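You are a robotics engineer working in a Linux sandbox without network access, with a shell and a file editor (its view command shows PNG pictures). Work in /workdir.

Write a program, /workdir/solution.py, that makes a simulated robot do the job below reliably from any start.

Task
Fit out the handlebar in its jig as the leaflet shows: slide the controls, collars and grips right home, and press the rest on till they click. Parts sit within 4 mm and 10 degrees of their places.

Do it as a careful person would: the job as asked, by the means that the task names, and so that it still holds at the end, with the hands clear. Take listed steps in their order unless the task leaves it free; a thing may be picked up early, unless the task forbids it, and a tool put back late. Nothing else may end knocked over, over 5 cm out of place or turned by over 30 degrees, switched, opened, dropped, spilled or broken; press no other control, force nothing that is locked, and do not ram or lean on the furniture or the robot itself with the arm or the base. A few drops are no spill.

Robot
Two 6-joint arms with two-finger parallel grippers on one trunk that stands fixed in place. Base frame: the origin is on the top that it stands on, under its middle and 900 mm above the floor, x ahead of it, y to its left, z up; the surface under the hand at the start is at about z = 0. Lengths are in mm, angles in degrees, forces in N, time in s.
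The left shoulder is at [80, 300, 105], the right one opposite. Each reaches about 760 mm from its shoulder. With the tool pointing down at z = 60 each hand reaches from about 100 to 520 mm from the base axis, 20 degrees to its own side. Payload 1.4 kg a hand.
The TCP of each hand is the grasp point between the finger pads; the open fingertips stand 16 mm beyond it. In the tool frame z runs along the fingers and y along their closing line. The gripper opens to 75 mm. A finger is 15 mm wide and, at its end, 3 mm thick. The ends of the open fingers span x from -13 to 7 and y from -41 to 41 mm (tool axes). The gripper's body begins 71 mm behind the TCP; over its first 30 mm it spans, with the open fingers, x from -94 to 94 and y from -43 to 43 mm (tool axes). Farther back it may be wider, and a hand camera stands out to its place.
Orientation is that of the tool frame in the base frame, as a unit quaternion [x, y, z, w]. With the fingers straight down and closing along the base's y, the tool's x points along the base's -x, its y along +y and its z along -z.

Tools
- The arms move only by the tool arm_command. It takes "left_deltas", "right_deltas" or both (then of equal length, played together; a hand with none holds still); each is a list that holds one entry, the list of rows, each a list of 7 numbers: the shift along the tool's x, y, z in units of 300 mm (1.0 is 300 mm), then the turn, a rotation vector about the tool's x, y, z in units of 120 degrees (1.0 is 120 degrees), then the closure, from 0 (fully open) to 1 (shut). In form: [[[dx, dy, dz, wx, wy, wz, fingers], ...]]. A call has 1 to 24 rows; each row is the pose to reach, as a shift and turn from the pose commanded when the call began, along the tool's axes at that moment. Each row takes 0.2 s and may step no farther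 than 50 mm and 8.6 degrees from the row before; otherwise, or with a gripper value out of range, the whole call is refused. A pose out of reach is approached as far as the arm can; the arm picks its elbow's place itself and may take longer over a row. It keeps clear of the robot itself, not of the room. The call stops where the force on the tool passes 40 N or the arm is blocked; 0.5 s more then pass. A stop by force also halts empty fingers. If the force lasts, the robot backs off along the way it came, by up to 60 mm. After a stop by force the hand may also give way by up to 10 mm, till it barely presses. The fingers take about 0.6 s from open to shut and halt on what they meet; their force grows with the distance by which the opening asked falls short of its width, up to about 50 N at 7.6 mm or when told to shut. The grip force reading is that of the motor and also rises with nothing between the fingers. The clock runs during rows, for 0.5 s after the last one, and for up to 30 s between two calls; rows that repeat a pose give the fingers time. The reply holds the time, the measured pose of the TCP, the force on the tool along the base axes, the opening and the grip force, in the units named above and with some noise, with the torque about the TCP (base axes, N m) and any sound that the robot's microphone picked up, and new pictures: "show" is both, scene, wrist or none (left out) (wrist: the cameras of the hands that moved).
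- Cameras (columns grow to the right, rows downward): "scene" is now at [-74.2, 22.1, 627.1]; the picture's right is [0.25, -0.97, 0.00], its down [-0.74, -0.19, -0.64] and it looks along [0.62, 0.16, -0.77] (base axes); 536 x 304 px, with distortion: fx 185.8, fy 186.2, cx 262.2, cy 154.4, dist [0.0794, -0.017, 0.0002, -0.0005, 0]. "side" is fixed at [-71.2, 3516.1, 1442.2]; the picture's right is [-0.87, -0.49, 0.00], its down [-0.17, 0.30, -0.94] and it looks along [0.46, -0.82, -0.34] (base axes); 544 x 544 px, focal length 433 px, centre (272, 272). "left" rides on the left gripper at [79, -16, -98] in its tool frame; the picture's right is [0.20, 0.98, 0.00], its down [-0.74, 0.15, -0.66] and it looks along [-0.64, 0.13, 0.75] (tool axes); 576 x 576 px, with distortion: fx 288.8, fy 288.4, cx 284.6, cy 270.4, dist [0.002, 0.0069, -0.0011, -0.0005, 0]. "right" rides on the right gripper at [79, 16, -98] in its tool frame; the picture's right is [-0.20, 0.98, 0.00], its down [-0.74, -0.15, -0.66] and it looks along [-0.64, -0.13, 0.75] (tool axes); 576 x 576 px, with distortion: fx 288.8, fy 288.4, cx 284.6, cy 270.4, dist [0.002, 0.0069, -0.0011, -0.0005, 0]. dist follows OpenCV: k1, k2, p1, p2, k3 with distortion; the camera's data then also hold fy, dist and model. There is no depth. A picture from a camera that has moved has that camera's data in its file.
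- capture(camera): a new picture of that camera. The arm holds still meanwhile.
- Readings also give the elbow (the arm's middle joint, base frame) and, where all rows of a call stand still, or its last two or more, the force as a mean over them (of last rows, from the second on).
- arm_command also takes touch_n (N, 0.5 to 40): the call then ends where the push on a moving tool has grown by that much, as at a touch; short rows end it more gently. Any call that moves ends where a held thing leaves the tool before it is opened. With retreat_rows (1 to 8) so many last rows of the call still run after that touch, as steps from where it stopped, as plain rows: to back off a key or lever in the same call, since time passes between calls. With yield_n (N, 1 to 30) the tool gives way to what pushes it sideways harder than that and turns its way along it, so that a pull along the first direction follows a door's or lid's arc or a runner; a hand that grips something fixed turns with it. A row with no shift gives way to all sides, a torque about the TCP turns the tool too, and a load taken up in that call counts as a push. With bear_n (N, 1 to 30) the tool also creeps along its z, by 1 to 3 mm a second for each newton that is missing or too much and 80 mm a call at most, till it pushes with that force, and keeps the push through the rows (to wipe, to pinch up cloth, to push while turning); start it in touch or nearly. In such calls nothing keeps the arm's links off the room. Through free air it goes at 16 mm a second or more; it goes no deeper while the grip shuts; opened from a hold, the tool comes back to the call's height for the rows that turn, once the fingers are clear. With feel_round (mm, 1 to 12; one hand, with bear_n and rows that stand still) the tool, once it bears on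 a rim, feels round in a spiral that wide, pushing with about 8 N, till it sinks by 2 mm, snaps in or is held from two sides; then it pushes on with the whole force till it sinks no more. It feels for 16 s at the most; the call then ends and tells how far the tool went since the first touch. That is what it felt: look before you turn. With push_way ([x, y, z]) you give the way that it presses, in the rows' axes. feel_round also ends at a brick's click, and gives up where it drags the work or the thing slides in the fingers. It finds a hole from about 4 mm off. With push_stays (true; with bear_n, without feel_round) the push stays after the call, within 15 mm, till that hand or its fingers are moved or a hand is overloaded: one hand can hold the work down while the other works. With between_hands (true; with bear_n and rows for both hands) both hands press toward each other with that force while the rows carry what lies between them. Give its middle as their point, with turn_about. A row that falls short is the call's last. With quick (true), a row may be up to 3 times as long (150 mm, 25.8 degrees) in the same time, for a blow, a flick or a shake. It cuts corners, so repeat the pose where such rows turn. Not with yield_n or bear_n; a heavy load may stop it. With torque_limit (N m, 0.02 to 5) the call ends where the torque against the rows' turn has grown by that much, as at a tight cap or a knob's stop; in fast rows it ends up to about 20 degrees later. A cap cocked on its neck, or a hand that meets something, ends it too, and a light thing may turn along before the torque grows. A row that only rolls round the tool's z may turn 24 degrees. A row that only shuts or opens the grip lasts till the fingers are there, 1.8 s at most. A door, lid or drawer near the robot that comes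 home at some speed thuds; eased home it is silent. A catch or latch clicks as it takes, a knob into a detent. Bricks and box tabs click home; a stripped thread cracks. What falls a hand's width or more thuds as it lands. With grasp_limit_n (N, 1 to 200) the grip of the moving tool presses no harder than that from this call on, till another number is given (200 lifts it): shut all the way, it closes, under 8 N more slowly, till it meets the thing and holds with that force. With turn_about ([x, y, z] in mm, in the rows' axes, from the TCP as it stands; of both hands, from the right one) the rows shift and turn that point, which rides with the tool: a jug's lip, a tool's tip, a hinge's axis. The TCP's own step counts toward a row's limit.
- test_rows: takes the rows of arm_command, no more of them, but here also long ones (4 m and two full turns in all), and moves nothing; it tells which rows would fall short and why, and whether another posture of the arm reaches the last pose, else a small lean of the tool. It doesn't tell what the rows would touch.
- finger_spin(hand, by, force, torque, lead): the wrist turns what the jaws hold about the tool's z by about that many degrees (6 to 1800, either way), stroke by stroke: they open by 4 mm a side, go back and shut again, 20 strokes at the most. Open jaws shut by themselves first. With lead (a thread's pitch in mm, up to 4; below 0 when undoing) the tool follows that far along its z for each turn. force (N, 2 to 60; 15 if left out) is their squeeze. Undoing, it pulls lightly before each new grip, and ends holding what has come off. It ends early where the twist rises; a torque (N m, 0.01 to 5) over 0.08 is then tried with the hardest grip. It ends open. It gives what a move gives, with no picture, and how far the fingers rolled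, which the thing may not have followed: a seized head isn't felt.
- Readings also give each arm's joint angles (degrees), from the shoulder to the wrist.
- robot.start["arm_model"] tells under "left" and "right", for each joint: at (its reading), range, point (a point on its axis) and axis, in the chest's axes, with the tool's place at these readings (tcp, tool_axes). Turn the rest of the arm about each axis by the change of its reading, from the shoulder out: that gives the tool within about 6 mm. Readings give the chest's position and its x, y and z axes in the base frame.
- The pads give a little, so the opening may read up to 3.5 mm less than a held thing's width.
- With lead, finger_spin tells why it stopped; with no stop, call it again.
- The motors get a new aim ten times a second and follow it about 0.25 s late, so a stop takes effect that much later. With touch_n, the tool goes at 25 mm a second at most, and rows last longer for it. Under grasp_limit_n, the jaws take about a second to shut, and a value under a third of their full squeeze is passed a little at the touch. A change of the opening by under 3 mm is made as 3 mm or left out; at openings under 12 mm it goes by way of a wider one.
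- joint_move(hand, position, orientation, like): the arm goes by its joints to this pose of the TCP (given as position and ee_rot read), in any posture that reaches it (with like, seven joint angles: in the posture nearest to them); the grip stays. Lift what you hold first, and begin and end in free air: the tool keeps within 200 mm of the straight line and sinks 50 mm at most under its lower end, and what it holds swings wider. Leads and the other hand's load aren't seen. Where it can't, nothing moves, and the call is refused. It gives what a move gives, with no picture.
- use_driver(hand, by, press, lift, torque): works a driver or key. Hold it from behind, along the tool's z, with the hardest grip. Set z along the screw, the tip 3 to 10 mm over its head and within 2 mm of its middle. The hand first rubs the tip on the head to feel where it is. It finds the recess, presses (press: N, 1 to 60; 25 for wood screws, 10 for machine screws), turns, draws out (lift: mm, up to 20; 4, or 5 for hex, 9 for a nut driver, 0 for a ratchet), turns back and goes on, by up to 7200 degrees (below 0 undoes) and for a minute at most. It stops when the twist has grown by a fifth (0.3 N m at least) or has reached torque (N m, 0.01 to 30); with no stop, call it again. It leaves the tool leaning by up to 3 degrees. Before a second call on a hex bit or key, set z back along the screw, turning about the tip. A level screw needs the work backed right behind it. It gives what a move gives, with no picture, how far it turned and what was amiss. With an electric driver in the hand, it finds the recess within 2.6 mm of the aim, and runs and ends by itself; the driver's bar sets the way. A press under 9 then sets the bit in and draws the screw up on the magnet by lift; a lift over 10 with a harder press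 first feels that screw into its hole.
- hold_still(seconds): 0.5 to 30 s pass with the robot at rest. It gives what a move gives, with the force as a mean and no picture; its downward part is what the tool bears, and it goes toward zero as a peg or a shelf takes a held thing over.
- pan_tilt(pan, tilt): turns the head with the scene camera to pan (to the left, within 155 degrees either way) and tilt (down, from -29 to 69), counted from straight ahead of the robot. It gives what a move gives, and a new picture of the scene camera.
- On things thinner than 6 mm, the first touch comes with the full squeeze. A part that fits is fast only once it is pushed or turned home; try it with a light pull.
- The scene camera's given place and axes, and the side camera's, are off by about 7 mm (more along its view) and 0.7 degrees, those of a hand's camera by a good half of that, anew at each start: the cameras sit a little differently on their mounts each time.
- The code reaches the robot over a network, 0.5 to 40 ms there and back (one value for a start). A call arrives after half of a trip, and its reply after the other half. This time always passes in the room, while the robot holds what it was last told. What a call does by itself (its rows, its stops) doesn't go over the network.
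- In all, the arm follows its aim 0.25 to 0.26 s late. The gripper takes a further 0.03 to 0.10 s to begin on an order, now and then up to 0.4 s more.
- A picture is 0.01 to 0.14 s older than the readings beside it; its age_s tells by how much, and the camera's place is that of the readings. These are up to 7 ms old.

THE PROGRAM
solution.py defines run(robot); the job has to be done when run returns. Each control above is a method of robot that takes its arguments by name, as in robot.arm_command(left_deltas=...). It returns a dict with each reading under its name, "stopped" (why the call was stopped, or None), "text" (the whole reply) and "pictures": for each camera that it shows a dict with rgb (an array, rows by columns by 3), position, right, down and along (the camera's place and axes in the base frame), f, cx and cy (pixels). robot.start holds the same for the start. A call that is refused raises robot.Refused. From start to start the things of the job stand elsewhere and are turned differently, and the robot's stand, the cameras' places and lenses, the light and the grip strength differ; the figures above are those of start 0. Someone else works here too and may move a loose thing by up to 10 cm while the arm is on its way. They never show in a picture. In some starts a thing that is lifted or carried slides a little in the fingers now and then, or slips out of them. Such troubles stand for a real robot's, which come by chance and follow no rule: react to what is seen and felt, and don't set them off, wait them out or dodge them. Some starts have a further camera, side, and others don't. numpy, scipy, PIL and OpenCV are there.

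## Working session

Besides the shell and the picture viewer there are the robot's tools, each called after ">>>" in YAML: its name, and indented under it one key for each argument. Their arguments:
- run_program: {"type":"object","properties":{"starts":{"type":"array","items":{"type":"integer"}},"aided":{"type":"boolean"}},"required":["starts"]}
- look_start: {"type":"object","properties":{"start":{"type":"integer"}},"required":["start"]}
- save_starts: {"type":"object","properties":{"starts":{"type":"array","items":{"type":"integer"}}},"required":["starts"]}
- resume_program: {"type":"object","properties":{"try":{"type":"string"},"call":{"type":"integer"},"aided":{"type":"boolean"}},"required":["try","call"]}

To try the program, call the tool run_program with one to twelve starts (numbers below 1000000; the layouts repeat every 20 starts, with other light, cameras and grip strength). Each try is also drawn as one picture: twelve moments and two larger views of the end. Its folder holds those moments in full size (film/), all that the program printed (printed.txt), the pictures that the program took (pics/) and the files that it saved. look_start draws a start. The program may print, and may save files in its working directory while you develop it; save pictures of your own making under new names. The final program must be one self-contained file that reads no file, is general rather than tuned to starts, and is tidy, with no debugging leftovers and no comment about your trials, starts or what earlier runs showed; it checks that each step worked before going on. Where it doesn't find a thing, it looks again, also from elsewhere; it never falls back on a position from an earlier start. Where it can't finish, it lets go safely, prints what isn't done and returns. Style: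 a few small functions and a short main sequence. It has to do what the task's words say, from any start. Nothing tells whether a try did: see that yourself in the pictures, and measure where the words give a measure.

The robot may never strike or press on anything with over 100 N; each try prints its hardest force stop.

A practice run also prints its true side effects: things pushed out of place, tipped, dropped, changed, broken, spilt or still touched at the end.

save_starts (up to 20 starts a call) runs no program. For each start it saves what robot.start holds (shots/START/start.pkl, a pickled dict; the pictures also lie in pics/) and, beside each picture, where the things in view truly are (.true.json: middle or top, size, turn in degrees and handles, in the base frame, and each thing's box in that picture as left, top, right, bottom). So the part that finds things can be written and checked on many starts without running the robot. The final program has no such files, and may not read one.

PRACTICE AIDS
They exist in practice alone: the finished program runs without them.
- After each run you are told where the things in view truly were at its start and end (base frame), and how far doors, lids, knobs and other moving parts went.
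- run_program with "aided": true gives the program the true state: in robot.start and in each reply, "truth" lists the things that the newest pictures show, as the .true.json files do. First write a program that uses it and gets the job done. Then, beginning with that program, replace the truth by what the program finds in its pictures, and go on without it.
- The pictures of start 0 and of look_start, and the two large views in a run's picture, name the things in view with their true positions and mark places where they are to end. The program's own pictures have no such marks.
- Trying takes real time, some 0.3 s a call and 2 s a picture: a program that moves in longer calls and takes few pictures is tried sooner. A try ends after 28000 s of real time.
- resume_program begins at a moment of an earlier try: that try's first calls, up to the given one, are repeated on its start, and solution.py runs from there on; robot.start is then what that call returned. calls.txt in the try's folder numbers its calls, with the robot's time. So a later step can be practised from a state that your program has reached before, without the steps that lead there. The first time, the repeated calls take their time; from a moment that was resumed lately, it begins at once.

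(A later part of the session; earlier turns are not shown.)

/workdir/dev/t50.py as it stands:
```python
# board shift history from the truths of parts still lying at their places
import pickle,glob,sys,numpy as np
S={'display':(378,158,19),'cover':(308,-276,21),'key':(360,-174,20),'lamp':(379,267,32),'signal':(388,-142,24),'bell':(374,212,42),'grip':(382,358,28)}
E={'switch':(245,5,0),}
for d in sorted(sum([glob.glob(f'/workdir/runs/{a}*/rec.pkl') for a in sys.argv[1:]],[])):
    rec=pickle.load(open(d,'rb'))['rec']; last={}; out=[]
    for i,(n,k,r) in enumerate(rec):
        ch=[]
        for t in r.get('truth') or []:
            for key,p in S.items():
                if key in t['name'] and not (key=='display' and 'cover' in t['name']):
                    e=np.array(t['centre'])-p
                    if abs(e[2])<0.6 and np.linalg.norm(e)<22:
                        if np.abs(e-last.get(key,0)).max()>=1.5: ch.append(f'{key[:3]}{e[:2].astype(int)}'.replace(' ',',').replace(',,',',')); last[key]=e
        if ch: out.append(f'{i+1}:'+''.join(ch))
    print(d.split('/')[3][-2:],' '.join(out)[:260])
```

>>> run_program:
  starts: [72,73,74,75,76,77,78,79,80,81,82,83]
  aided: true

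```text
start 72: the program ran to its end; ended at 1238 s after 570 calls; force stops 0; side effects: none; picture: runs/022_start72/film.png
truly, at the start (base frame, mm): brass bell middle [374.0, 212.0, 42.0], turned -90.0 degrees; hand brake lever middle [309.0, 340.0, 33.0], turned -90.0 degrees; light switch middle [381.0, 102.0, 35.0], turned -90.0 degrees; thumb throttle middle [310.0, -200.0, 33.0], turned -90.0 degrees; grip collar middle [240.0, 308.0, 28.0], turned 162.0 degrees; ribbed grip middle [382.0, 358.0, 28.0], turned 180.0 degrees; ribbed grip middle [382.0, -254.0, 28.0], turned -180.0 degrees; bar end cap middle [240.0, 356.0, 28.0], turned 174.0 degrees; speed display middle [378.0, 158.0, 19.0], turned -90.0 degrees; display cover middle [308.0, -276.0, 21.0], turned -90.0 degrees; power key middle [360.0, -174.0, 20.0], turned -90.0 degrees; front lamp middle [379.0, 267.0, 32.0], turned -90.0 degrees; turn signal middle [336.0, -142.0, 24.0], turned -90.0 degrees; turn signal middle [388.0, -142.0, 24.0], turned -90.0 degrees; crimp press sliding table middle [540.0, -360.0, 38.0], slid to 120.0 (shut 0.0, open 120.0); wheel hub bearing middle [320.0, -470.0, 41.0], slid to 0.0 (shut 0.0, open 7.0)
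truly, at the end (base frame, mm): brass bell middle [246.0, 135.0, 98.0], turned -89.0 degrees; hand brake lever middle [265.0, 202.0, 87.0], turned -88.0 degrees; grip collar middle [249.0, 168.0, 93.0], turned 1.0 degrees; ribbed grip middle [248.0, 223.0, 93.0], turned 1.0 degrees; ribbed grip middle [252.0, -82.0, 93.0], turned 1.0 degrees; bar end cap middle [253.0, -139.0, 94.0], turned 1.0 degrees; display cover middle [256.0, 70.0, 115.0], turned -89.0 degrees; front lamp middle [318.0, 71.0, 110.0], turned -89.0 degrees; turn signal middle [318.0, 29.0, 102.0], turned -90.0 degrees; turn signal middle [316.0, 113.0, 102.0], turned -90.0 degrees; wheel hub bearing middle [320.0, -470.0, 41.0], slid to 0.0 (shut 0.0, open 7.0); wheel hub middle [320.0, -470.0, 19.0], turned 0.0 degrees; wheel hub bearing middle [260.0, -560.0, 41.0], slid to 0.0 (shut 0.0, open 7.0); wheel hub middle [260.0, -560.0, 19.0], turned 0.0 degrees; bare handlebar middle [265.0, 70.0, 68.0], turned -89.0 degrees; handlebar kit board middle [304.0, 52.0, 31.0], turned -90.0 degrees
truly, parts that move: crimp press sliding table slides from 0 (shut) to 120 (open) mm: 120 at the start, 120 to 120 on the way, 120 at the end; wheel hub bearing slides from 0 (shut) to 7 (open) mm: 0 at the start, 0 to 0 on the way, 0 at the end; pack charger mode dial turns from 0 (shut) to 120 (open) degrees: 0 at the start, 0 to 0 on the way, 0 at the end; programmer pin clamp turns from 0 (shut) to 100 (open) degrees: 100 at the start, 100 to 100 on the way, 100 at the end; service bench left top drawer slides from 0 (shut) to 368 (open) mm: 0 at the start, 0 to 0 on the way, 0 at the end; pack charger start button slides from 0 (shut) to 3 (open) mm: -0 at the start, -0 to -0 on the way, -0 at the end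; bearing press sliding table slides from 0 (shut) to 120 (open) mm: 120 at the start, 120 to 120 on the way, 120 at the end; programmer start button slides from 0 (shut) to 3 (open) mm: -0 at the start, -0 to -0 on the way, -0 at the end
All parts are fitted.

start 73: the program ran to its end; ended at 1364 s after 642 calls; force stops 0; side effects: none; picture: runs/022_start73/film.png
truly, at the start (base frame, mm): brass bell middle [374.0, 212.0, 42.0], turned -90.0 degrees; hand brake lever middle [309.0, 340.0, 33.0], turned -90.0 degrees; light switch middle [381.0, 102.0, 35.0], turned -90.0 degrees; thumb throttle middle [310.0, -200.0, 33.0], turned -90.0 degrees; grip collar middle [240.0, 308.0, 28.0], turned 162.0 degrees; ribbed grip middle [382.0, 358.0, 28.0], turned 180.0 degrees; grip collar middle [240.0, -204.0, 28.0], turned -5.0 degrees; ribbed grip middle [382.0, -254.0, 28.0], turned -180.0 degrees; bar end cap middle [240.0, 356.0, 28.0], turned 174.0 degrees; bar end cap middle [240.0, -252.0, 28.0], turned 174.0 degrees; speed display middle [378.0, 158.0, 19.0], turned -90.0 degrees; display cover middle [308.0, -276.0, 21.0], turned -90.0 degrees; power key middle [360.0, -174.0, 20.0], turned -90.0 degrees; front lamp middle [379.0, 267.0, 32.0], turned -90.0 degrees; turn signal middle [336.0, -142.0, 24.0], turned -90.0 degrees; turn signal middle [388.0, -142.0, 24.0], turned -90.0 degrees
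truly, at the end (base frame, mm): brass bell middle [246.0, 135.0, 98.0], turned -89.0 degrees; hand brake lever middle [265.0, 202.0, 87.0], turned -88.0 degrees; light switch middle [246.0, 5.0, 90.0], turned -89.0 degrees; thumb throttle middle [241.0, -13.0, 89.0], turned -89.0 degrees; grip collar middle [249.0, 168.0, 93.0], turned 2.0 degrees; ribbed grip middle [248.0, 223.0, 93.0], turned 1.0 degrees; grip collar middle [251.0, -27.0, 93.0], turned 1.0 degrees; ribbed grip middle [252.0, -82.0, 93.0], turned 1.0 degrees; bar end cap middle [247.0, 280.0, 94.0], turned 178.0 degrees; bar end cap middle [253.0, -139.0, 94.0], turned 1.0 degrees; speed display middle [256.0, 70.0, 113.0], turned -89.0 degrees; display cover middle [256.0, 70.0, 115.0], turned -89.0 degrees; power key middle [210.0, 70.0, 114.0], turned -89.0 degrees; front lamp middle [317.0, 71.0, 110.0], turned -89.0 degrees; turn signal middle [316.0, 113.0, 102.0], turned -90.0 degrees; turn signal middle [318.0, 29.0, 102.0], turned -90.0 degrees
truly, parts that move: wheel hub bearing slides from 0 (shut) to 7 (open) mm: 0 at the start, 0 to 0 on the way, 0 at the end; crimp press sliding table slides from 0 (shut) to 120 (open) mm: 120 at the start, 120 to 120 on the way, 120 at the end
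All parts are fitted.

start 74: the program ran to its end; ended at 630 s after 285 calls; force stops 0; side effects: none; picture: runs/022_start74/film.png
truly, at the start (base frame, mm): brass bell middle [374.0, 212.0, 42.0], turned -90.0 degrees; hand brake lever middle [309.0, 340.0, 33.0], turned -90.0 degrees; light switch middle [381.0, 102.0, 35.0], turned -90.0 degrees; thumb throttle middle [310.0, -200.0, 33.0], turned -90.0 degrees; grip collar middle [240.0, 308.0, 28.0], turned 162.0 degrees; ribbed grip middle [382.0, 358.0, 28.0], turned 180.0 degrees; grip collar middle [240.0, -204.0, 28.0], turned -5.0 degrees; ribbed grip middle [382.0, -254.0, 28.0], turned -180.0 degrees; bar end cap middle [240.0, 356.0, 28.0], turned 174.0 degrees; bar end cap middle [240.0, -252.0, 28.0], turned 174.0 degrees; speed display middle [378.0, 158.0, 19.0], turned -90.0 degrees; display cover middle [308.0, -276.0, 21.0], turned -90.0 degrees; power key middle [360.0, -174.0, 20.0], turned -90.0 degrees; front lamp middle [379.0, 267.0, 32.0], turned -90.0 degrees; turn signal middle [336.0, -142.0, 24.0], turned -90.0 degrees; turn signal middle [388.0, -142.0, 24.0], turned -90.0 degrees
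truly, at the end (base frame, mm): brass bell middle [246.0, 135.0, 98.0], turned -90.0 degrees; hand brake lever middle [317.0, 335.0, 40.0], turned -92.0 degrees; light switch middle [245.0, 5.0, 90.0], turned -90.0 degrees; thumb throttle middle [240.0, -13.0, 89.0], turned -90.0 degrees; grip collar middle [240.0, 308.0, 28.0], turned 180.0 degrees; ribbed grip middle [382.0, 358.0, 29.0], turned 180.0 degrees; grip collar middle [240.0, -204.0, 28.0], turned 0.0 degrees; ribbed grip middle [382.0, -253.0, 29.0], turned 0.0 degrees; bar end cap middle [240.0, 356.0, 28.0], turned 178.0 degrees; bar end cap middle [240.0, -252.0, 28.0], turned 2.0 degrees; speed display middle [378.0, 158.0, 19.0], turned -90.0 degrees; display cover middle [308.0, -276.0, 21.0], turned -90.0 degrees; power key middle [360.0, -174.0, 20.0], turned -90.0 degrees; front lamp middle [379.0, 267.0, 32.0], turned -90.0 degrees; turn signal middle [336.0, -142.0, 24.0], turned -90.0 degrees; turn signal middle [388.0, -142.0, 24.0], turned -90.0 degrees
Giving up: the brake lever could not be found.
Not fitted: brake lever, right collar, left collar, right grip, left grip, right end cap, left end cap, display, cover, key, lamp, right signal, left signal

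start 75: the program ran to its end; ended at 1298 s after 597 calls; force stops 0; side effects: none; picture: runs/022_start75/film.png
truly, at the start (base frame, mm): brass bell middle [374.0, 212.0, 42.0], turned -90.0 degrees; hand brake lever middle [309.0, 340.0, 33.0], turned -90.0 degrees; light switch middle [381.0, 102.0, 35.0], turned -90.0 degrees; thumb throttle middle [310.0, -200.0, 33.0], turned -90.0 degrees; grip collar middle [240.0, 308.0, 28.0], turned 162.0 degrees; ribbed grip middle [382.0, 358.0, 28.0], turned 180.0 degrees; grip collar middle [240.0, -204.0, 28.0], turned -5.0 degrees; ribbed grip middle [382.0, -254.0, 28.0], turned -180.0 degrees; bar end cap middle [240.0, 356.0, 28.0], turned 174.0 degrees; bar end cap middle [240.0, -252.0, 28.0], turned 174.0 degrees; speed display middle [378.0, 158.0, 19.0], turned -90.0 degrees; display cover middle [308.0, -276.0, 21.0], turned -90.0 degrees; power key middle [360.0, -174.0, 20.0], turned -90.0 degrees; front lamp middle [379.0, 267.0, 32.0], turned -90.0 degrees; turn signal middle [336.0, -142.0, 24.0], turned -90.0 degrees; turn signal middle [388.0, -142.0, 24.0], turned -90.0 degrees
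truly, at the end (base frame, mm): brass bell middle [245.0, 135.0, 98.0], turned -89.0 degrees; hand brake lever middle [265.0, 201.0, 87.0], turned -89.0 degrees; light switch middle [246.0, 5.0, 90.0], turned -89.0 degrees; thumb throttle middle [241.0, -13.0, 89.0], turned -89.0 degrees; grip collar middle [249.0, 168.0, 93.0], turned 1.0 degrees; ribbed grip middle [248.0, 222.0, 93.0], turned 1.0 degrees; grip collar middle [251.0, -27.0, 93.0], turned 1.0 degrees; ribbed grip middle [252.0, -82.0, 93.0], turned 1.0 degrees; bar end cap middle [247.0, 280.0, 94.0], turned 179.0 degrees; bar end cap middle [253.0, -139.0, 94.0], turned 0.0 degrees; speed display middle [256.0, 70.0, 113.0], turned -89.0 degrees; display cover middle [256.0, 70.0, 115.0], turned -89.0 degrees; power key middle [210.0, 70.0, 114.0], turned -90.0 degrees; front lamp middle [317.0, 71.0, 110.0], turned -89.0 degrees; turn signal middle [316.0, 113.0, 102.0], turned -89.0 degrees; turn signal middle [317.0, 29.0, 102.0], turned -89.0 degrees
truly, parts that move: wheel hub bearing slides from 0 (shut) to 7 (open) mm: 0 at the start, 0 to 0 on the way, 0 at the end
All parts are fitted.

start 76: the program ran to its end; ended at 1178 s after 555 calls; force stops 0; side effects: none; picture: runs/022_start76/film.png
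truly, at the start (base frame, mm): brass bell middle [374.0, 212.0, 42.0], turned -90.0 degrees; hand brake lever middle [309.0, 340.0, 33.0], turned -90.0 degrees; light switch middle [381.0, 102.0, 35.0], turned -90.0 degrees; thumb throttle middle [310.0, -200.0, 33.0], turned -90.0 degrees; grip collar middle [240.0, 308.0, 28.0], turned 162.0 degrees; ribbed grip middle [382.0, 358.0, 28.0], turned 180.0 degrees; grip collar middle [240.0, -204.0, 28.0], turned -5.0 degrees; ribbed grip middle [382.0, -254.0, 28.0], turned -180.0 degrees; bar end cap middle [240.0, 356.0, 28.0], turned 174.0 degrees; bar end cap middle [240.0, -252.0, 28.0], turned 174.0 degrees; speed display middle [378.0, 158.0, 19.0], turned -90.0 degrees; display cover middle [308.0, -276.0, 21.0], turned -90.0 degrees; power key middle [360.0, -174.0, 20.0], turned -90.0 degrees; front lamp middle [379.0, 267.0, 32.0], turned -90.0 degrees; turn signal middle [336.0, -142.0, 24.0], turned -90.0 degrees; turn signal middle [388.0, -142.0, 24.0], turned -90.0 degrees
truly, at the end (base frame, mm): brass bell middle [246.0, 135.0, 98.0], turned -89.0 degrees; hand brake lever middle [265.0, 201.0, 87.0], turned -89.0 degrees; light switch middle [246.0, 5.0, 90.0], turned -89.0 degrees; thumb throttle middle [241.0, -13.0, 89.0], turned -89.0 degrees; grip collar middle [249.0, 168.0, 93.0], turned 1.0 degrees; ribbed grip middle [248.0, 222.0, 93.0], turned 1.0 degrees; grip collar middle [251.0, -27.0, 93.0], turned 1.0 degrees; ribbed grip middle [252.0, -83.0, 93.0], turned 1.0 degrees; bar end cap middle [247.0, 280.0, 94.0], turned 180.0 degrees; bar end cap middle [253.0, -139.0, 94.0], turned 1.0 degrees; speed display middle [256.0, 70.0, 113.0], turned -89.0 degrees; display cover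 middle [256.0, 70.0, 115.0], turned -89.0 degrees; power key middle [210.0, 70.0, 114.0], turned -89.0 degrees; front lamp middle [318.0, 71.0, 110.0], turned -90.0 degrees; turn signal middle [318.0, 29.0, 102.0], turned -89.0 degrees; turn signal middle [316.0, 113.0, 102.0], turned -90.0 degrees
truly, parts that move: wheel hub bearing slides from 0 (shut) to 7 (open) mm: 0 at the start, 0 to 0 on the way, 0 at the end
All parts are fitted.

start 77: the program ran to its end; ended at 1678 s after 802 calls; force stops 0; side effects: none; picture: runs/022_start77/film.png
truly, at the start (base frame, mm): brass bell middle [374.0, 212.0, 42.0], turned -90.0 degrees; hand brake lever middle [309.0, 340.0, 33.0], turned -90.0 degrees; light switch middle [381.0, 102.0, 35.0], turned -90.0 degrees; thumb throttle middle [310.0, -200.0, 33.0], turned -90.0 degrees; grip collar middle [240.0, 308.0, 28.0], turned 162.0 degrees; ribbed grip middle [382.0, 358.0, 28.0], turned 180.0 degrees; ribbed grip middle [382.0, -254.0, 28.0], turned -180.0 degrees; bar end cap middle [240.0, 356.0, 28.0], turned 174.0 degrees; speed display middle [378.0, 158.0, 19.0], turned -90.0 degrees; display cover middle [308.0, -276.0, 21.0], turned -90.0 degrees; power key middle [360.0, -174.0, 20.0], turned -90.0 degrees; front lamp middle [379.0, 267.0, 32.0], turned -90.0 degrees; turn signal middle [336.0, -142.0, 24.0], turned -90.0 degrees; turn signal middle [388.0, -142.0, 24.0], turned -90.0 degrees; crimp press sliding table middle [540.0, -360.0, 38.0], slid to 120.0 (shut 0.0, open 120.0); wheel hub bearing middle [320.0, -470.0, 41.0], slid to 0.0 (shut 0.0, open 7.0)
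truly, at the end (base frame, mm): light switch middle [256.0, -92.0, 90.0], turned -88.0 degrees; thumb throttle middle [251.0, -111.0, 89.0], turned -88.0 degrees; ribbed grip middle [253.0, 125.0, 93.0], turned 2.0 degrees; grip collar middle [262.0, -124.0, 93.0], turned 2.0 degrees; ribbed grip middle [264.0, -180.0, 93.0], turned 2.0 degrees; bar end cap middle [266.0, -237.0, 94.0], turned -178.0 degrees; display cover middle [264.0, -27.0, 115.0], turned -88.0 degrees; front lamp middle [380.0, 174.0, 32.0], turned -88.0 degrees; turn signal middle [325.0, -233.0, 24.0], turned -115.0 degrees; turn signal middle [404.0, -234.0, 24.0], turned -88.0 degrees; wheel hub bearing middle [320.0, -470.0, 41.0], slid to 0.0 (shut 0.0, open 7.0); wheel hub middle [320.0, -470.0, 19.0], turned 0.0 degrees; wheel hub middle [260.0, -560.0, 19.0], turned 0.0 degrees; bare handlebar middle [273.0, -27.0, 68.0], turned -88.0 degrees; green t-shirt middle [63.0, -604.0, 34.0], its own corners (two of the hem, then the upper outer ends) [[71.0, -684.0, 2.0], [59.0, -612.0, 1.0], [161.0, -555.0, 1.0], [-13.0, -658.0, 1.0]], the middle of its top edge [87.0, -517.0, 8.0], 20% lying open; crimp press sliding table middle [540.0, -360.0, 38.0], slid to 120.0 (shut 0.0, open 120.0)
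truly, parts that move: crimp press sliding table slides from 0 (shut) to 120 (open) mm: 120 at the start, 120 to 120 on the way, 120 at the end; wheel hub bearing slides from 0 (shut) to 7 (open) mm: 0 at the start, 0 to 0 on the way, 0 at the end; pack charger mode dial turns from 0 (shut) to 120 (open) degrees: 0 at the start, 0 to 0 on the way, 0 at the end; programmer pin clamp turns from 0 (shut) to 100 (open) degrees: 100 at the start, 100 to 100 on the way, 100 at the end; service bench left top drawer slides from 0 (shut) to 368 (open) mm: 0 at the start, 0 to 0 on the way, 0 at the end; pack charger start button slides from 0 (shut) to 3 (open) mm: -0 at the start, -0 to -0 on the way, -0 at the end; bearing press sliding table slides from 0 (shut) to 120 (open) mm: 120 at the start, 120 to 120 on the way, 120 at the end; programmer start button slides from 0 (shut) to 3 (open) mm: -0 at the start, -0 to -0 on the way, -0 at the end
Giving up: the key could not be found.
Not fitted: key, lamp, right signal, left signal

start 78: the program ran to its end; ended at 1337 s after 613 calls; force stops 0; side effects: none; picture: runs/022_start78/film.png
truly, at the start (base frame, mm): brass bell middle [374.0, 212.0, 42.0], turned -90.0 degrees; hand brake lever middle [309.0, 340.0, 33.0], turned -90.0 degrees; light switch middle [381.0, 102.0, 35.0], turned -90.0 degrees; thumb throttle middle [310.0, -200.0, 33.0], turned -90.0 degrees; grip collar middle [240.0, 308.0, 28.0], turned 162.0 degrees; ribbed grip middle [382.0, 358.0, 28.0], turned 180.0 degrees; grip collar middle [240.0, -204.0, 28.0], turned -5.0 degrees; ribbed grip middle [382.0, -254.0, 28.0], turned -180.0 degrees; bar end cap middle [240.0, 356.0, 28.0], turned 174.0 degrees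; bar end cap middle [240.0, -252.0, 28.0], turned 174.0 degrees; speed display middle [378.0, 158.0, 19.0], turned -90.0 degrees; display cover middle [308.0, -276.0, 21.0], turned -90.0 degrees; power key middle [360.0, -174.0, 20.0], turned -90.0 degrees; front lamp middle [379.0, 267.0, 32.0], turned -90.0 degrees; turn signal middle [336.0, -142.0, 24.0], turned -90.0 degrees; turn signal middle [388.0, -142.0, 24.0], turned -90.0 degrees
truly, at the end (base frame, mm): brass bell middle [245.0, 135.0, 98.0], turned -89.0 degrees; hand brake lever middle [265.0, 202.0, 87.0], turned -88.0 degrees; light switch middle [246.0, 5.0, 90.0], turned -89.0 degrees; thumb throttle middle [241.0, -13.0, 89.0], turned -89.0 degrees; grip collar middle [249.0, 168.0, 93.0], turned 0.0 degrees; ribbed grip middle [248.0, 223.0, 93.0], turned 1.0 degrees; grip collar middle [251.0, -27.0, 93.0], turned 1.0 degrees; ribbed grip middle [252.0, -83.0, 93.0], turned 1.0 degrees; bar end cap middle [247.0, 280.0, 94.0], turned 180.0 degrees; bar end cap middle [253.0, -139.0, 94.0], turned 1.0 degrees; speed display middle [256.0, 70.0, 113.0], turned -89.0 degrees; display cover middle [256.0, 70.0, 115.0], turned -89.0 degrees; power key middle [210.0, 70.0, 114.0], turned -90.0 degrees; front lamp middle [318.0, 71.0, 110.0], turned -90.0 degrees; turn signal middle [318.0, 29.0, 102.0], turned -89.0 degrees; turn signal middle [316.0, 113.0, 102.0], turned -89.0 degrees
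truly, parts that move: wheel hub bearing slides from 0 (shut) to 7 (open) mm: 0 at the start, 0 to 0 on the way, 0 at the end
All parts are fitted.

start 79: the program ran to its end; ended at 1189 s after 568 calls; force stops 0; side effects: none; picture: runs/022_start79/film.png
truly, at the start (base frame, mm): brass bell middle [374.0, 212.0, 42.0], turned -90.0 degrees; hand brake lever middle [309.0, 340.0, 33.0], turned -90.0 degrees; light switch middle [381.0, 102.0, 35.0], turned -90.0 degrees; thumb throttle middle [310.0, -200.0, 33.0], turned -90.0 degrees; grip collar middle [240.0, 308.0, 28.0], turned 162.0 degrees; ribbed grip middle [382.0, 358.0, 28.0], turned 180.0 degrees; grip collar middle [240.0, -204.0, 28.0], turned -5.0 degrees; ribbed grip middle [382.0, -254.0, 28.0], turned -180.0 degrees; bar end cap middle [240.0, 356.0, 28.0], turned 174.0 degrees; bar end cap middle [240.0, -252.0, 28.0], turned 174.0 degrees; speed display middle [378.0, 158.0, 19.0], turned -90.0 degrees; display cover middle [308.0, -276.0, 21.0], turned -90.0 degrees; power key middle [360.0, -174.0, 20.0], turned -90.0 degrees; front lamp middle [379.0, 267.0, 32.0], turned -90.0 degrees; turn signal middle [336.0, -142.0, 24.0], turned -90.0 degrees; turn signal middle [388.0, -142.0, 24.0], turned -90.0 degrees
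truly, at the end (base frame, mm): brass bell middle [245.0, 135.0, 98.0], turned -89.0 degrees; hand brake lever middle [265.0, 202.0, 87.0], turned -88.0 degrees; light switch middle [246.0, 5.0, 90.0], turned -89.0 degrees; thumb throttle middle [241.0, -13.0, 89.0], turned -89.0 degrees; grip collar middle [249.0, 168.0, 93.0], turned 1.0 degrees; ribbed grip middle [248.0, 223.0, 93.0], turned 1.0 degrees; grip collar middle [251.0, -27.0, 93.0], turned 1.0 degrees; ribbed grip middle [252.0, -82.0, 93.0], turned 1.0 degrees; bar end cap middle [247.0, 280.0, 94.0], turned -180.0 degrees; bar end cap middle [253.0, -139.0, 94.0], turned -179.0 degrees; speed display middle [256.0, 70.0, 113.0], turned -89.0 degrees; display cover middle [256.0, 70.0, 115.0], turned -89.0 degrees; power key middle [210.0, 70.0, 114.0], turned -89.0 degrees; front lamp middle [317.0, 71.0, 110.0], turned -89.0 degrees; turn signal middle [316.0, 113.0, 102.0], turned -89.0 degrees; turn signal middle [317.0, 29.0, 102.0], turned -89.0 degrees
truly, parts that move: wheel hub bearing slides from 0 (shut) to 7 (open) mm: 0 at the start, 0 to 0 on the way, 0 at the end; crimp press sliding table slides from 0 (shut) to 120 (open) mm: 120 at the start, 120 to 120 on the way, 120 at the end
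All parts are fitted.

start 80: the program ran to its end; ended at 1300 s after 605 calls; force stops 0; side effects: none; picture: runs/022_start80/film.png
truly, at the start (base frame, mm): brass bell middle [374.0, 212.0, 42.0], turned -90.0 degrees; hand brake lever middle [309.0, 340.0, 33.0], turned -90.0 degrees; light switch middle [381.0, 102.0, 35.0], turned -90.0 degrees; thumb throttle middle [310.0, -200.0, 33.0], turned -90.0 degrees; grip collar middle [240.0, 308.0, 28.0], turned 162.0 degrees; ribbed grip middle [382.0, 358.0, 28.0], turned 180.0 degrees; ribbed grip middle [382.0, -254.0, 28.0], turned -180.0 degrees; bar end cap middle [240.0, 356.0, 28.0], turned 174.0 degrees; speed display middle [378.0, 158.0, 19.0], turned -90.0 degrees; display cover middle [308.0, -276.0, 21.0], turned -90.0 degrees; power key middle [360.0, -174.0, 20.0], turned -90.0 degrees; front lamp middle [379.0, 267.0, 32.0], turned -90.0 degrees; turn signal middle [336.0, -142.0, 24.0], turned -90.0 degrees; turn signal middle [388.0, -142.0, 24.0], turned -90.0 degrees; crimp press sliding table middle [540.0, -360.0, 38.0], slid to 120.0 (shut 0.0, open 120.0); wheel hub middle [320.0, -470.0, 19.0], turned 0.0 degrees
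truly, at the end (base frame, mm): brass bell middle [246.0, 135.0, 98.0], turned -89.0 degrees; hand brake lever middle [265.0, 202.0, 87.0], turned -88.0 degrees; grip collar middle [249.0, 168.0, 93.0], turned 2.0 degrees; ribbed grip middle [248.0, 223.0, 93.0], turned 1.0 degrees; ribbed grip middle [252.0, -82.0, 93.0], turned 1.0 degrees; bar end cap middle [253.0, -139.0, 94.0], turned -179.0 degrees; display cover middle [256.0, 71.0, 115.0], turned -89.0 degrees; front lamp middle [317.0, 71.0, 110.0], turned -89.0 degrees; turn signal middle [316.0, 113.0, 102.0], turned -90.0 degrees; turn signal middle [317.0, 29.0, 102.0], turned -91.0 degrees; wheel hub bearing middle [320.0, -470.0, 41.0], slid to 0.0 (shut 0.0, open 7.0); wheel hub middle [320.0, -470.0, 19.0], turned 0.0 degrees; bare handlebar middle [265.0, 71.0, 68.0], turned -89.0 degrees; wheel hub middle [260.0, -560.0, 19.0], turned 0.0 degrees; handlebar kit board middle [304.0, 52.0, 31.0], turned -90.0 degrees; crimp press sliding table middle [540.0, -360.0, 38.0], slid to 120.0 (shut 0.0, open 120.0)
truly, parts that move: crimp press sliding table slides from 0 (shut) to 120 (open) mm: 120 at the start, 120 to 120 on the way, 120 at the end; wheel hub bearing slides from 0 (shut) to 7 (open) mm: 0 at the start, 0 to 0 on the way, 0 at the end; pack charger mode dial turns from 0 (shut) to 120 (open) degrees: 0 at the start, 0 to 0 on the way, 0 at the end; programmer pin clamp turns from 0 (shut) to 100 (open) degrees: 100 at the start, 100 to 100 on the way, 100 at the end; service bench left top drawer slides from 0 (shut) to 368 (open) mm: 0 at the start, 0 to 0 on the way, 0 at the end; pack charger start button slides from 0 (shut) to 3 (open) mm: -0 at the start, -0 to -0 on the way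, -0 at the end; programmer start button slides from 0 (shut) to 3 (open) mm: -0 at the start, -0 to -0 on the way, -0 at the end
All parts are fitted.

start 81: the program ran to its end; ended at 1197 s after 562 calls; force stops 0; side effects: none; picture: runs/022_start81/film.png
truly, at the start (base frame, mm): brass bell middle [374.0, 212.0, 42.0], turned -90.0 degrees; hand brake lever middle [309.0, 340.0, 33.0], turned -90.0 degrees; light switch middle [381.0, 102.0, 35.0], turned -90.0 degrees; thumb throttle middle [310.0, -200.0, 33.0], turned -90.0 degrees; grip collar middle [240.0, 308.0, 28.0], turned 162.0 degrees; ribbed grip middle [382.0, 358.0, 28.0], turned 180.0 degrees; grip collar middle [240.0, -204.0, 28.0], turned -5.0 degrees; ribbed grip middle [382.0, -254.0, 28.0], turned -180.0 degrees; bar end cap middle [240.0, 356.0, 28.0], turned 174.0 degrees; bar end cap middle [240.0, -252.0, 28.0], turned 174.0 degrees; speed display middle [378.0, 158.0, 19.0], turned -90.0 degrees; display cover middle [308.0, -276.0, 21.0], turned -90.0 degrees; power key middle [360.0, -174.0, 20.0], turned -90.0 degrees; front lamp middle [379.0, 267.0, 32.0], turned -90.0 degrees; turn signal middle [336.0, -142.0, 24.0], turned -90.0 degrees; turn signal middle [388.0, -142.0, 24.0], turned -90.0 degrees
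truly, at the end (base frame, mm): brass bell middle [245.0, 135.0, 98.0], turned -89.0 degrees; hand brake lever middle [265.0, 202.0, 87.0], turned -88.0 degrees; light switch middle [246.0, 5.0, 90.0], turned -89.0 degrees; thumb throttle middle [241.0, -13.0, 89.0], turned -89.0 degrees; grip collar middle [248.0, 168.0, 93.0], turned 2.0 degrees; ribbed grip middle [248.0, 223.0, 93.0], turned 1.0 degrees; grip collar middle [251.0, -27.0, 93.0], turned 1.0 degrees; ribbed grip middle [252.0, -82.0, 93.0], turned 1.0 degrees; bar end cap middle [247.0, 280.0, 94.0], turned -180.0 degrees; bar end cap middle [253.0, -139.0, 94.0], turned -179.0 degrees; speed display middle [256.0, 70.0, 113.0], turned -90.0 degrees; display cover middle [256.0, 70.0, 115.0], turned -89.0 degrees; power key middle [210.0, 70.0, 114.0], turned -90.0 degrees; front lamp middle [317.0, 71.0, 110.0], turned -89.0 degrees; turn signal middle [316.0, 113.0, 102.0], turned -90.0 degrees; turn signal middle [317.0, 29.0, 102.0], turned -90.0 degrees
All parts are fitted.

start 82: the program ran to its end; ended at 1328 s after 620 calls; force stops 0; side effects: none; picture: runs/022_start82/film.png
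truly, at the start (base frame, mm): brass bell middle [374.0, 212.0, 42.0], turned -90.0 degrees; hand brake lever middle [309.0, 340.0, 33.0], turned -90.0 degrees; light switch middle [381.0, 102.0, 35.0], turned -90.0 degrees; thumb throttle middle [310.0, -200.0, 33.0], turned -90.0 degrees; grip collar middle [240.0, 308.0, 28.0], turned 162.0 degrees; ribbed grip middle [382.0, 358.0, 28.0], turned 180.0 degrees; ribbed grip middle [382.0, -254.0, 28.0], turned -180.0 degrees; bar end cap middle [240.0, 356.0, 28.0], turned 174.0 degrees; speed display middle [378.0, 158.0, 19.0], turned -90.0 degrees; display cover middle [308.0, -276.0, 21.0], turned -90.0 degrees; power key middle [360.0, -174.0, 20.0], turned -90.0 degrees; front lamp middle [379.0, 267.0, 32.0], turned -90.0 degrees; turn signal middle [336.0, -142.0, 24.0], turned -90.0 degrees; turn signal middle [388.0, -142.0, 24.0], turned -90.0 degrees; crimp press sliding table middle [540.0, -360.0, 38.0], slid to 120.0 (shut 0.0, open 120.0); wheel hub bearing middle [320.0, -470.0, 41.0], slid to 0.0 (shut 0.0, open 7.0)
truly, at the end (base frame, mm): brass bell middle [245.0, 135.0, 98.0], turned -89.0 degrees; hand brake lever middle [265.0, 202.0, 87.0], turned -88.0 degrees; grip collar middle [249.0, 168.0, 93.0], turned 0.0 degrees; ribbed grip middle [248.0, 223.0, 93.0], turned 1.0 degrees; ribbed grip middle [252.0, -83.0, 93.0], turned 1.0 degrees; bar end cap middle [247.0, 280.0, 94.0], turned 179.0 degrees; bar end cap middle [253.0, -139.0, 94.0], turned 1.0 degrees; display cover middle [256.0, 70.0, 115.0], turned -89.0 degrees; front lamp middle [317.0, 71.0, 110.0], turned -89.0 degrees; turn signal middle [316.0, 113.0, 102.0], turned -90.0 degrees; turn signal middle [318.0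, 29.0, 102.0], turned -89.0 degrees; wheel hub bearing middle [320.0, -470.0, 41.0], slid to 0.0 (shut 0.0, open 7.0); wheel hub middle [320.0, -470.0, 19.0], turned 0.0 degrees; wheel hub bearing middle [260.0, -560.0, 41.0], slid to 0.0 (shut 0.0, open 7.0); wheel hub middle [260.0, -560.0, 19.0], turned 0.0 degrees; bare handlebar middle [265.0, 70.0, 68.0], turned -89.0 degrees
truly, parts that move: crimp press sliding table slides from 0 (shut) to 120 (open) mm: 120 at the start, 120 to 120 on the way, 120 at the end; wheel hub bearing slides from 0 (shut) to 7 (open) mm: 0 at the start, 0 to 0 on the way, 0 at the end; pack charger mode dial turns from 0 (shut) to 120 (open) degrees: 0 at the start, 0 to 0 on the way, 0 at the end; programmer pin clamp turns from 0 (shut) to 100 (open) degrees: 100 at the start, 100 to 100 on the way, 100 at the end; service bench left top drawer slides from 0 (shut) to 368 (open) mm: 0 at the start, 0 to 0 on the way, 0 at the end; pack charger start button slides from 0 (shut) to 3 (open) mm: -0 at the start, -0 to -0 on the way, -0 at the end; bearing press sliding table slides from 0 (shut) to 120 (open) mm: 120 at the start, 120 to 120 on the way, 120 at the end; programmer start button slides from 0 (shut) to 3 (open) mm: -0 at the start, -0 to -0 on the way, -0 at the end
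All parts are fitted.

start 83: the program ran to its end; ended at 795 s after 416 calls; force stops 0; side effects: handlebar end l is still touched; picture: runs/022_start83/film.png
truly, at the start (base frame, mm): brass bell middle [374.0, 212.0, 42.0], turned -90.0 degrees; hand brake lever middle [309.0, 340.0, 33.0], turned -90.0 degrees; light switch middle [381.0, 102.0, 35.0], turned -90.0 degrees; thumb throttle middle [310.0, -200.0, 33.0], turned -90.0 degrees; grip collar middle [240.0, 308.0, 28.0], turned 162.0 degrees; ribbed grip middle [382.0, 358.0, 28.0], turned 180.0 degrees; grip collar middle [240.0, -204.0, 28.0], turned -5.0 degrees; ribbed grip middle [382.0, -254.0, 28.0], turned -180.0 degrees; bar end cap middle [240.0, 356.0, 28.0], turned 174.0 degrees; bar end cap middle [240.0, -252.0, 28.0], turned 174.0 degrees; speed display middle [378.0, 158.0, 19.0], turned -90.0 degrees; display cover middle [308.0, -276.0, 21.0], turned -90.0 degrees; power key middle [360.0, -174.0, 20.0], turned -90.0 degrees; front lamp middle [379.0, 267.0, 32.0], turned -90.0 degrees; turn signal middle [336.0, -142.0, 24.0], turned -90.0 degrees; turn signal middle [388.0, -142.0, 24.0], turned -90.0 degrees
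truly, at the end (base frame, mm): brass bell middle [248.0, 89.0, 98.0], turned -86.0 degrees; hand brake lever middle [265.0, 156.0, 87.0], turned -87.0 degrees; light switch middle [255.0, -41.0, 90.0], turned -86.0 degrees; thumb throttle middle [251.0, -59.0, 89.0], turned -86.0 degrees; grip collar middle [250.0, 121.0, 93.0], turned 4.0 degrees; ribbed grip middle [247.0, 176.0, 93.0], turned 4.0 degrees; grip collar middle [262.0, -72.0, 93.0], turned 4.0 degrees; ribbed grip middle [265.0, -127.0, 93.0], turned 3.0 degrees; bar end cap middle [241.0, 342.0, 160.0], turned -121.0 degrees; bar end cap middle [269.0, -185.0, 94.0], turned -176.0 degrees; speed display middle [380.0, 119.0, 19.0], turned -87.0 degrees; display cover middle [331.0, -318.0, 21.0], turned -87.0 degrees; power key middle [378.0, -214.0, 20.0], turned -87.0 degrees; front lamp middle [375.0, 228.0, 32.0], turned -87.0 degrees; turn signal middle [352.0, -183.0, 24.0], turned -87.0 degrees; turn signal middle [404.0, -181.0, 24.0], turned -87.0 degrees
truly, parts that move: wheel hub bearing slides from 0 (shut) to 7 (open) mm: 0 at the start, 0 to 0 on the way, 0 at the end
Giving up: the right end cap could not be fitted.
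Not fitted: right end cap, left end cap, display, cover, key, lamp, right signal, left signal
```

```bash
cd /workdir; cp -r src dev/src_v7; export OMP_NUM_THREADS=1 OPENBLAS_NUM_THREADS=1; for s in 72 73 74 75 76 77 78 79 80 81 82 83; do echo "== $s"; grep -h "PRINT Setback" runs/022_start$s/log.txt | cut -c1-90; done; python dev/t50.py 022 | tail -30
```

```text
== 72
== 73
[180] PRINT Setback: the brake lever is not home.
[430] PRINT Setback: the cover has been moved.
== 74
[35] PRINT Setback: the hand does not get to the light switch.
[146] PRINT Setback: the hand was stopped.
[189] PRINT Setback: the brake lever is not where it was.
[213] PRINT Setback: the brake lever is not where it was.
[237] PRINT Setback: the brake lever is not where it was.
== 75
== 76
[496] PRINT Setback: the hand met something on its way.
[503] PRINT Setback: the hand met something on its way.
== 77
[326] PRINT Setback: there is no room to take the left end cap.
[341] PRINT Setback: there is no room to take the left end cap.
[356] PRINT Setback: there is no room to take the left end cap.
[371] PRINT Setback: there is no room to take the left end cap.
[386] PRINT Setback: there is no room to take the left end cap.
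[401] PRINT Setback: there is no room to take the left end cap.
[416] PRINT Setback: there is no room to take the left end cap.
[601] PRINT Setback: the key does not go on.
[606] PRINT Setback: the key is not where it was.
[648] PRINT Setback: the key is not where it was.
[690] PRINT Setback: the key has been moved.
[695] PRINT Setback: the key has been moved.
[700] PRINT Setback: the key has been moved.
[705] PRINT Setback: the key is not where it was.
[747] PRINT Setback: the key has been moved.
[752] PRINT Setback: the key is not where it was.
[794] PRINT Setback: the key is not where it was.
== 78
== 79
[253] PRINT Setback: the hand does not get to the left grip.
[529] PRINT Setback: the hand met something on its way.
== 80
[525] PRINT Setback: the hand does not get to the left signal.
[529] PRINT Setback: the hand met something on its way.
[541] PRINT Setback: the hand does not get to the left signal.
== 81
== 82
[453] PRINT Setback: the key does not click.
[475] PRINT Setback: the key is not home.
== 83
[333] PRINT Setback: the right end cap is not home.
[364] PRINT Setback: the hand met something on its way.
[368] PRINT Setback: the hand met something on its way.
[372] PRINT Setback: the hand met something on its way.
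[376] PRINT Setback: the hand met something on its way.
[380] PRINT Setback: the hand met something on its way.
[384] PRINT Setback: the hand met something on its way.
[388] PRINT Setback: the hand met something on its way.
[392] PRINT Setback: the hand met something on its way.
[408] PRINT Setback: the hand does not get to the right end cap.
72 
73 
74 
75 473:lam[-2,0]
76 
77 503:cov[0,2] 599:key[-7,-2]
78 402:cov[0,2]
79 
80 
81 
82 
83 364:dis[-11,-13]lam[,-9,-13]
```

```bash
cd /workdir && n=$(grep -n "PLAN brake" runs/022_start74/log.txt | head -1 | cut -d: -f1); tail -n +$n runs/022_start74/log.txt | grep -v "TEXT joint F" | cut -c1-190 | head -70
```

```text
[134] PLAN brake lever left t 294.3 lean 34 yaw [-90, -90] 58.2 merit 0.00 
[136] seen brake lever q j60 j61 77 rel [ 42.  138.3 -53.5   1.    6.8  -0.2] tcp [ 0.   7.8 41.5] f [-0.5  1.2  3.4] op 73.9 true-est [-0.1  0.3 -0.2] yaw -89.0 tilt 6
[139] seen brake lever q 69 rel [ 41.8 136.9 -53.7   1.1   7.   -0.3] tcp [14.3  8.5  7.4] f [0.4 0.4 1.3] op 73.9 true-est [0.1 1.8 0. ] yaw -89.0 tilt 6
[141] seen brake lever q 71 rel [ 41.6 136.9 -53.4   1.    7.1  -0.4] tcp [13.4  6.6  7.7] f [ 1.2  2.1 -1.2] op 73.9 true-est [ 0.4  1.8 -0.2] yaw -89.0 tilt 6
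[143] seen brake lever q j63 j66 68 rel [ 42.3 137.8 -54.6   1.1   7.2  -0.2] tcp [13.   6.7  8.3] f [ 1.2 -0.3 -0.1] op 73.9 true-est [-0.3  0.8  1. ] yaw -89.0 tilt 6
[145] TEXT arm_c stopped in row 7 (left hand): the held thing left the tool; the commanded pose is now the measured one F [-0.8, -0.5, -1.7] [-1.1, 0.3, -0.9]
[146] TEXT joint  F [0.4, -0.2, -0.2] [-0.9, 0.2, 0.4]
[146] SETBACK in pick the hand was stopped
[146] PRINT Setback: the hand was stopped.
[146] >> recover
[147] TEXT joint  F [-0.4, 0.4, 0.4] [0.4, 0.4, 0.7]
[148] SETBACK in see_held the brake lever slipped out of the fingers
[151] >> survey
[169] MISSING brake lever
[187] found brake lever [  72.3 -124.1] 10
[187] >> pick
[187] PLAN brake lever left t 399.6 lean 34 yaw [-80, -90] 58.2 merit 0.22 
[189] UNSEEN brake lever q j73 41 rel [112.3  14.9 -56.    0.    0.   10. ] tcp [12.   9.8 39.4] f [-2.7 -0.9 -1.2] op 73.9 true-est [-58.7 117.5   6.9] yaw -92.0 tilt 35
[189] SETBACK in reach_for the brake lever is not where it was
[189] SETBACK in pick the brake lever is not where it was
[189] PRINT Setback: the brake lever is not where it was.
[189] >> recover
[190] TEXT joint  F [0.1, 0.3, -0.7] [0.5, 0.8, -0.4]
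[193] >> survey
[211] found brake lever [  73.1 -120.1] 15
[211] >> pick
[211] PLAN brake lever left t 454.8 lean 34 yaw [-75, -90] 58.2 merit 0.18 
[213] UNSEEN brake lever q j76 40 rel [113.1  18.9 -56.    0.    0.   14.6] tcp [11.9  8.6 41. ] f [-2.8  0.5 -0.8] op 73.9 true-est [-58.6 113.1   6.9] yaw -92.0 tilt 35
[213] SETBACK in reach_for the brake lever is not where it was
[213] SETBACK in pick the brake lever is not where it was
[213] PRINT Setback: the brake lever is not where it was.
[213] >> recover
[214] TEXT joint  F [-0.2, 0.0, -0.2] [-0.1, 1.0, -0.9]
[217] >> survey
[235] found brake lever [  72.7 -120. ] 12
[235] >> pick
[235] PLAN brake lever left t 506.7 lean 34 yaw [-78, -90] 58.2 merit 0.25 
[237] UNSEEN brake lever q j71 36 rel [112.7  19.  -56.    0.    0.   11.5] tcp [12.7 10.8 40.5] f [-3.   0.4 -0.8] op 73.9 true-est [-58.4 113.2   6.9] yaw -92.0 tilt 35
[237] SETBACK in reach_for the brake lever is not where it was
[237] SETBACK in pick the brake lever is not where it was
[237] PRINT Setback: the brake lever is not where it was.
[237] >> recover
[238] TEXT joint  F [0.6, -0.6, -0.3] [-0.6, 1.3, -1.6]
[241] >> survey
[259] MISSING brake lever
[277] MISSING brake lever
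[277] MISSING brake lever
[277] PRINT Giving up: the brake lever could not be found.
[277] >> put_away
[277] >> recover
[278] TEXT joint  F [0.7, 0.9, -0.1] [0.7, -0.7, 1.1]
[280] >> put_away
[280] >> recover
[281] TEXT joint  F [0.6, -0.2, 0.2] [-0.6, 1.5, -2.8]
[285] PRINT Not fitted: brake lever, right collar, left collar, right grip, left grip, right end cap, left end cap, display, cover, key, lamp, right signal, left signal
[285] END cpu 126.89331289500001 time 630.0
```

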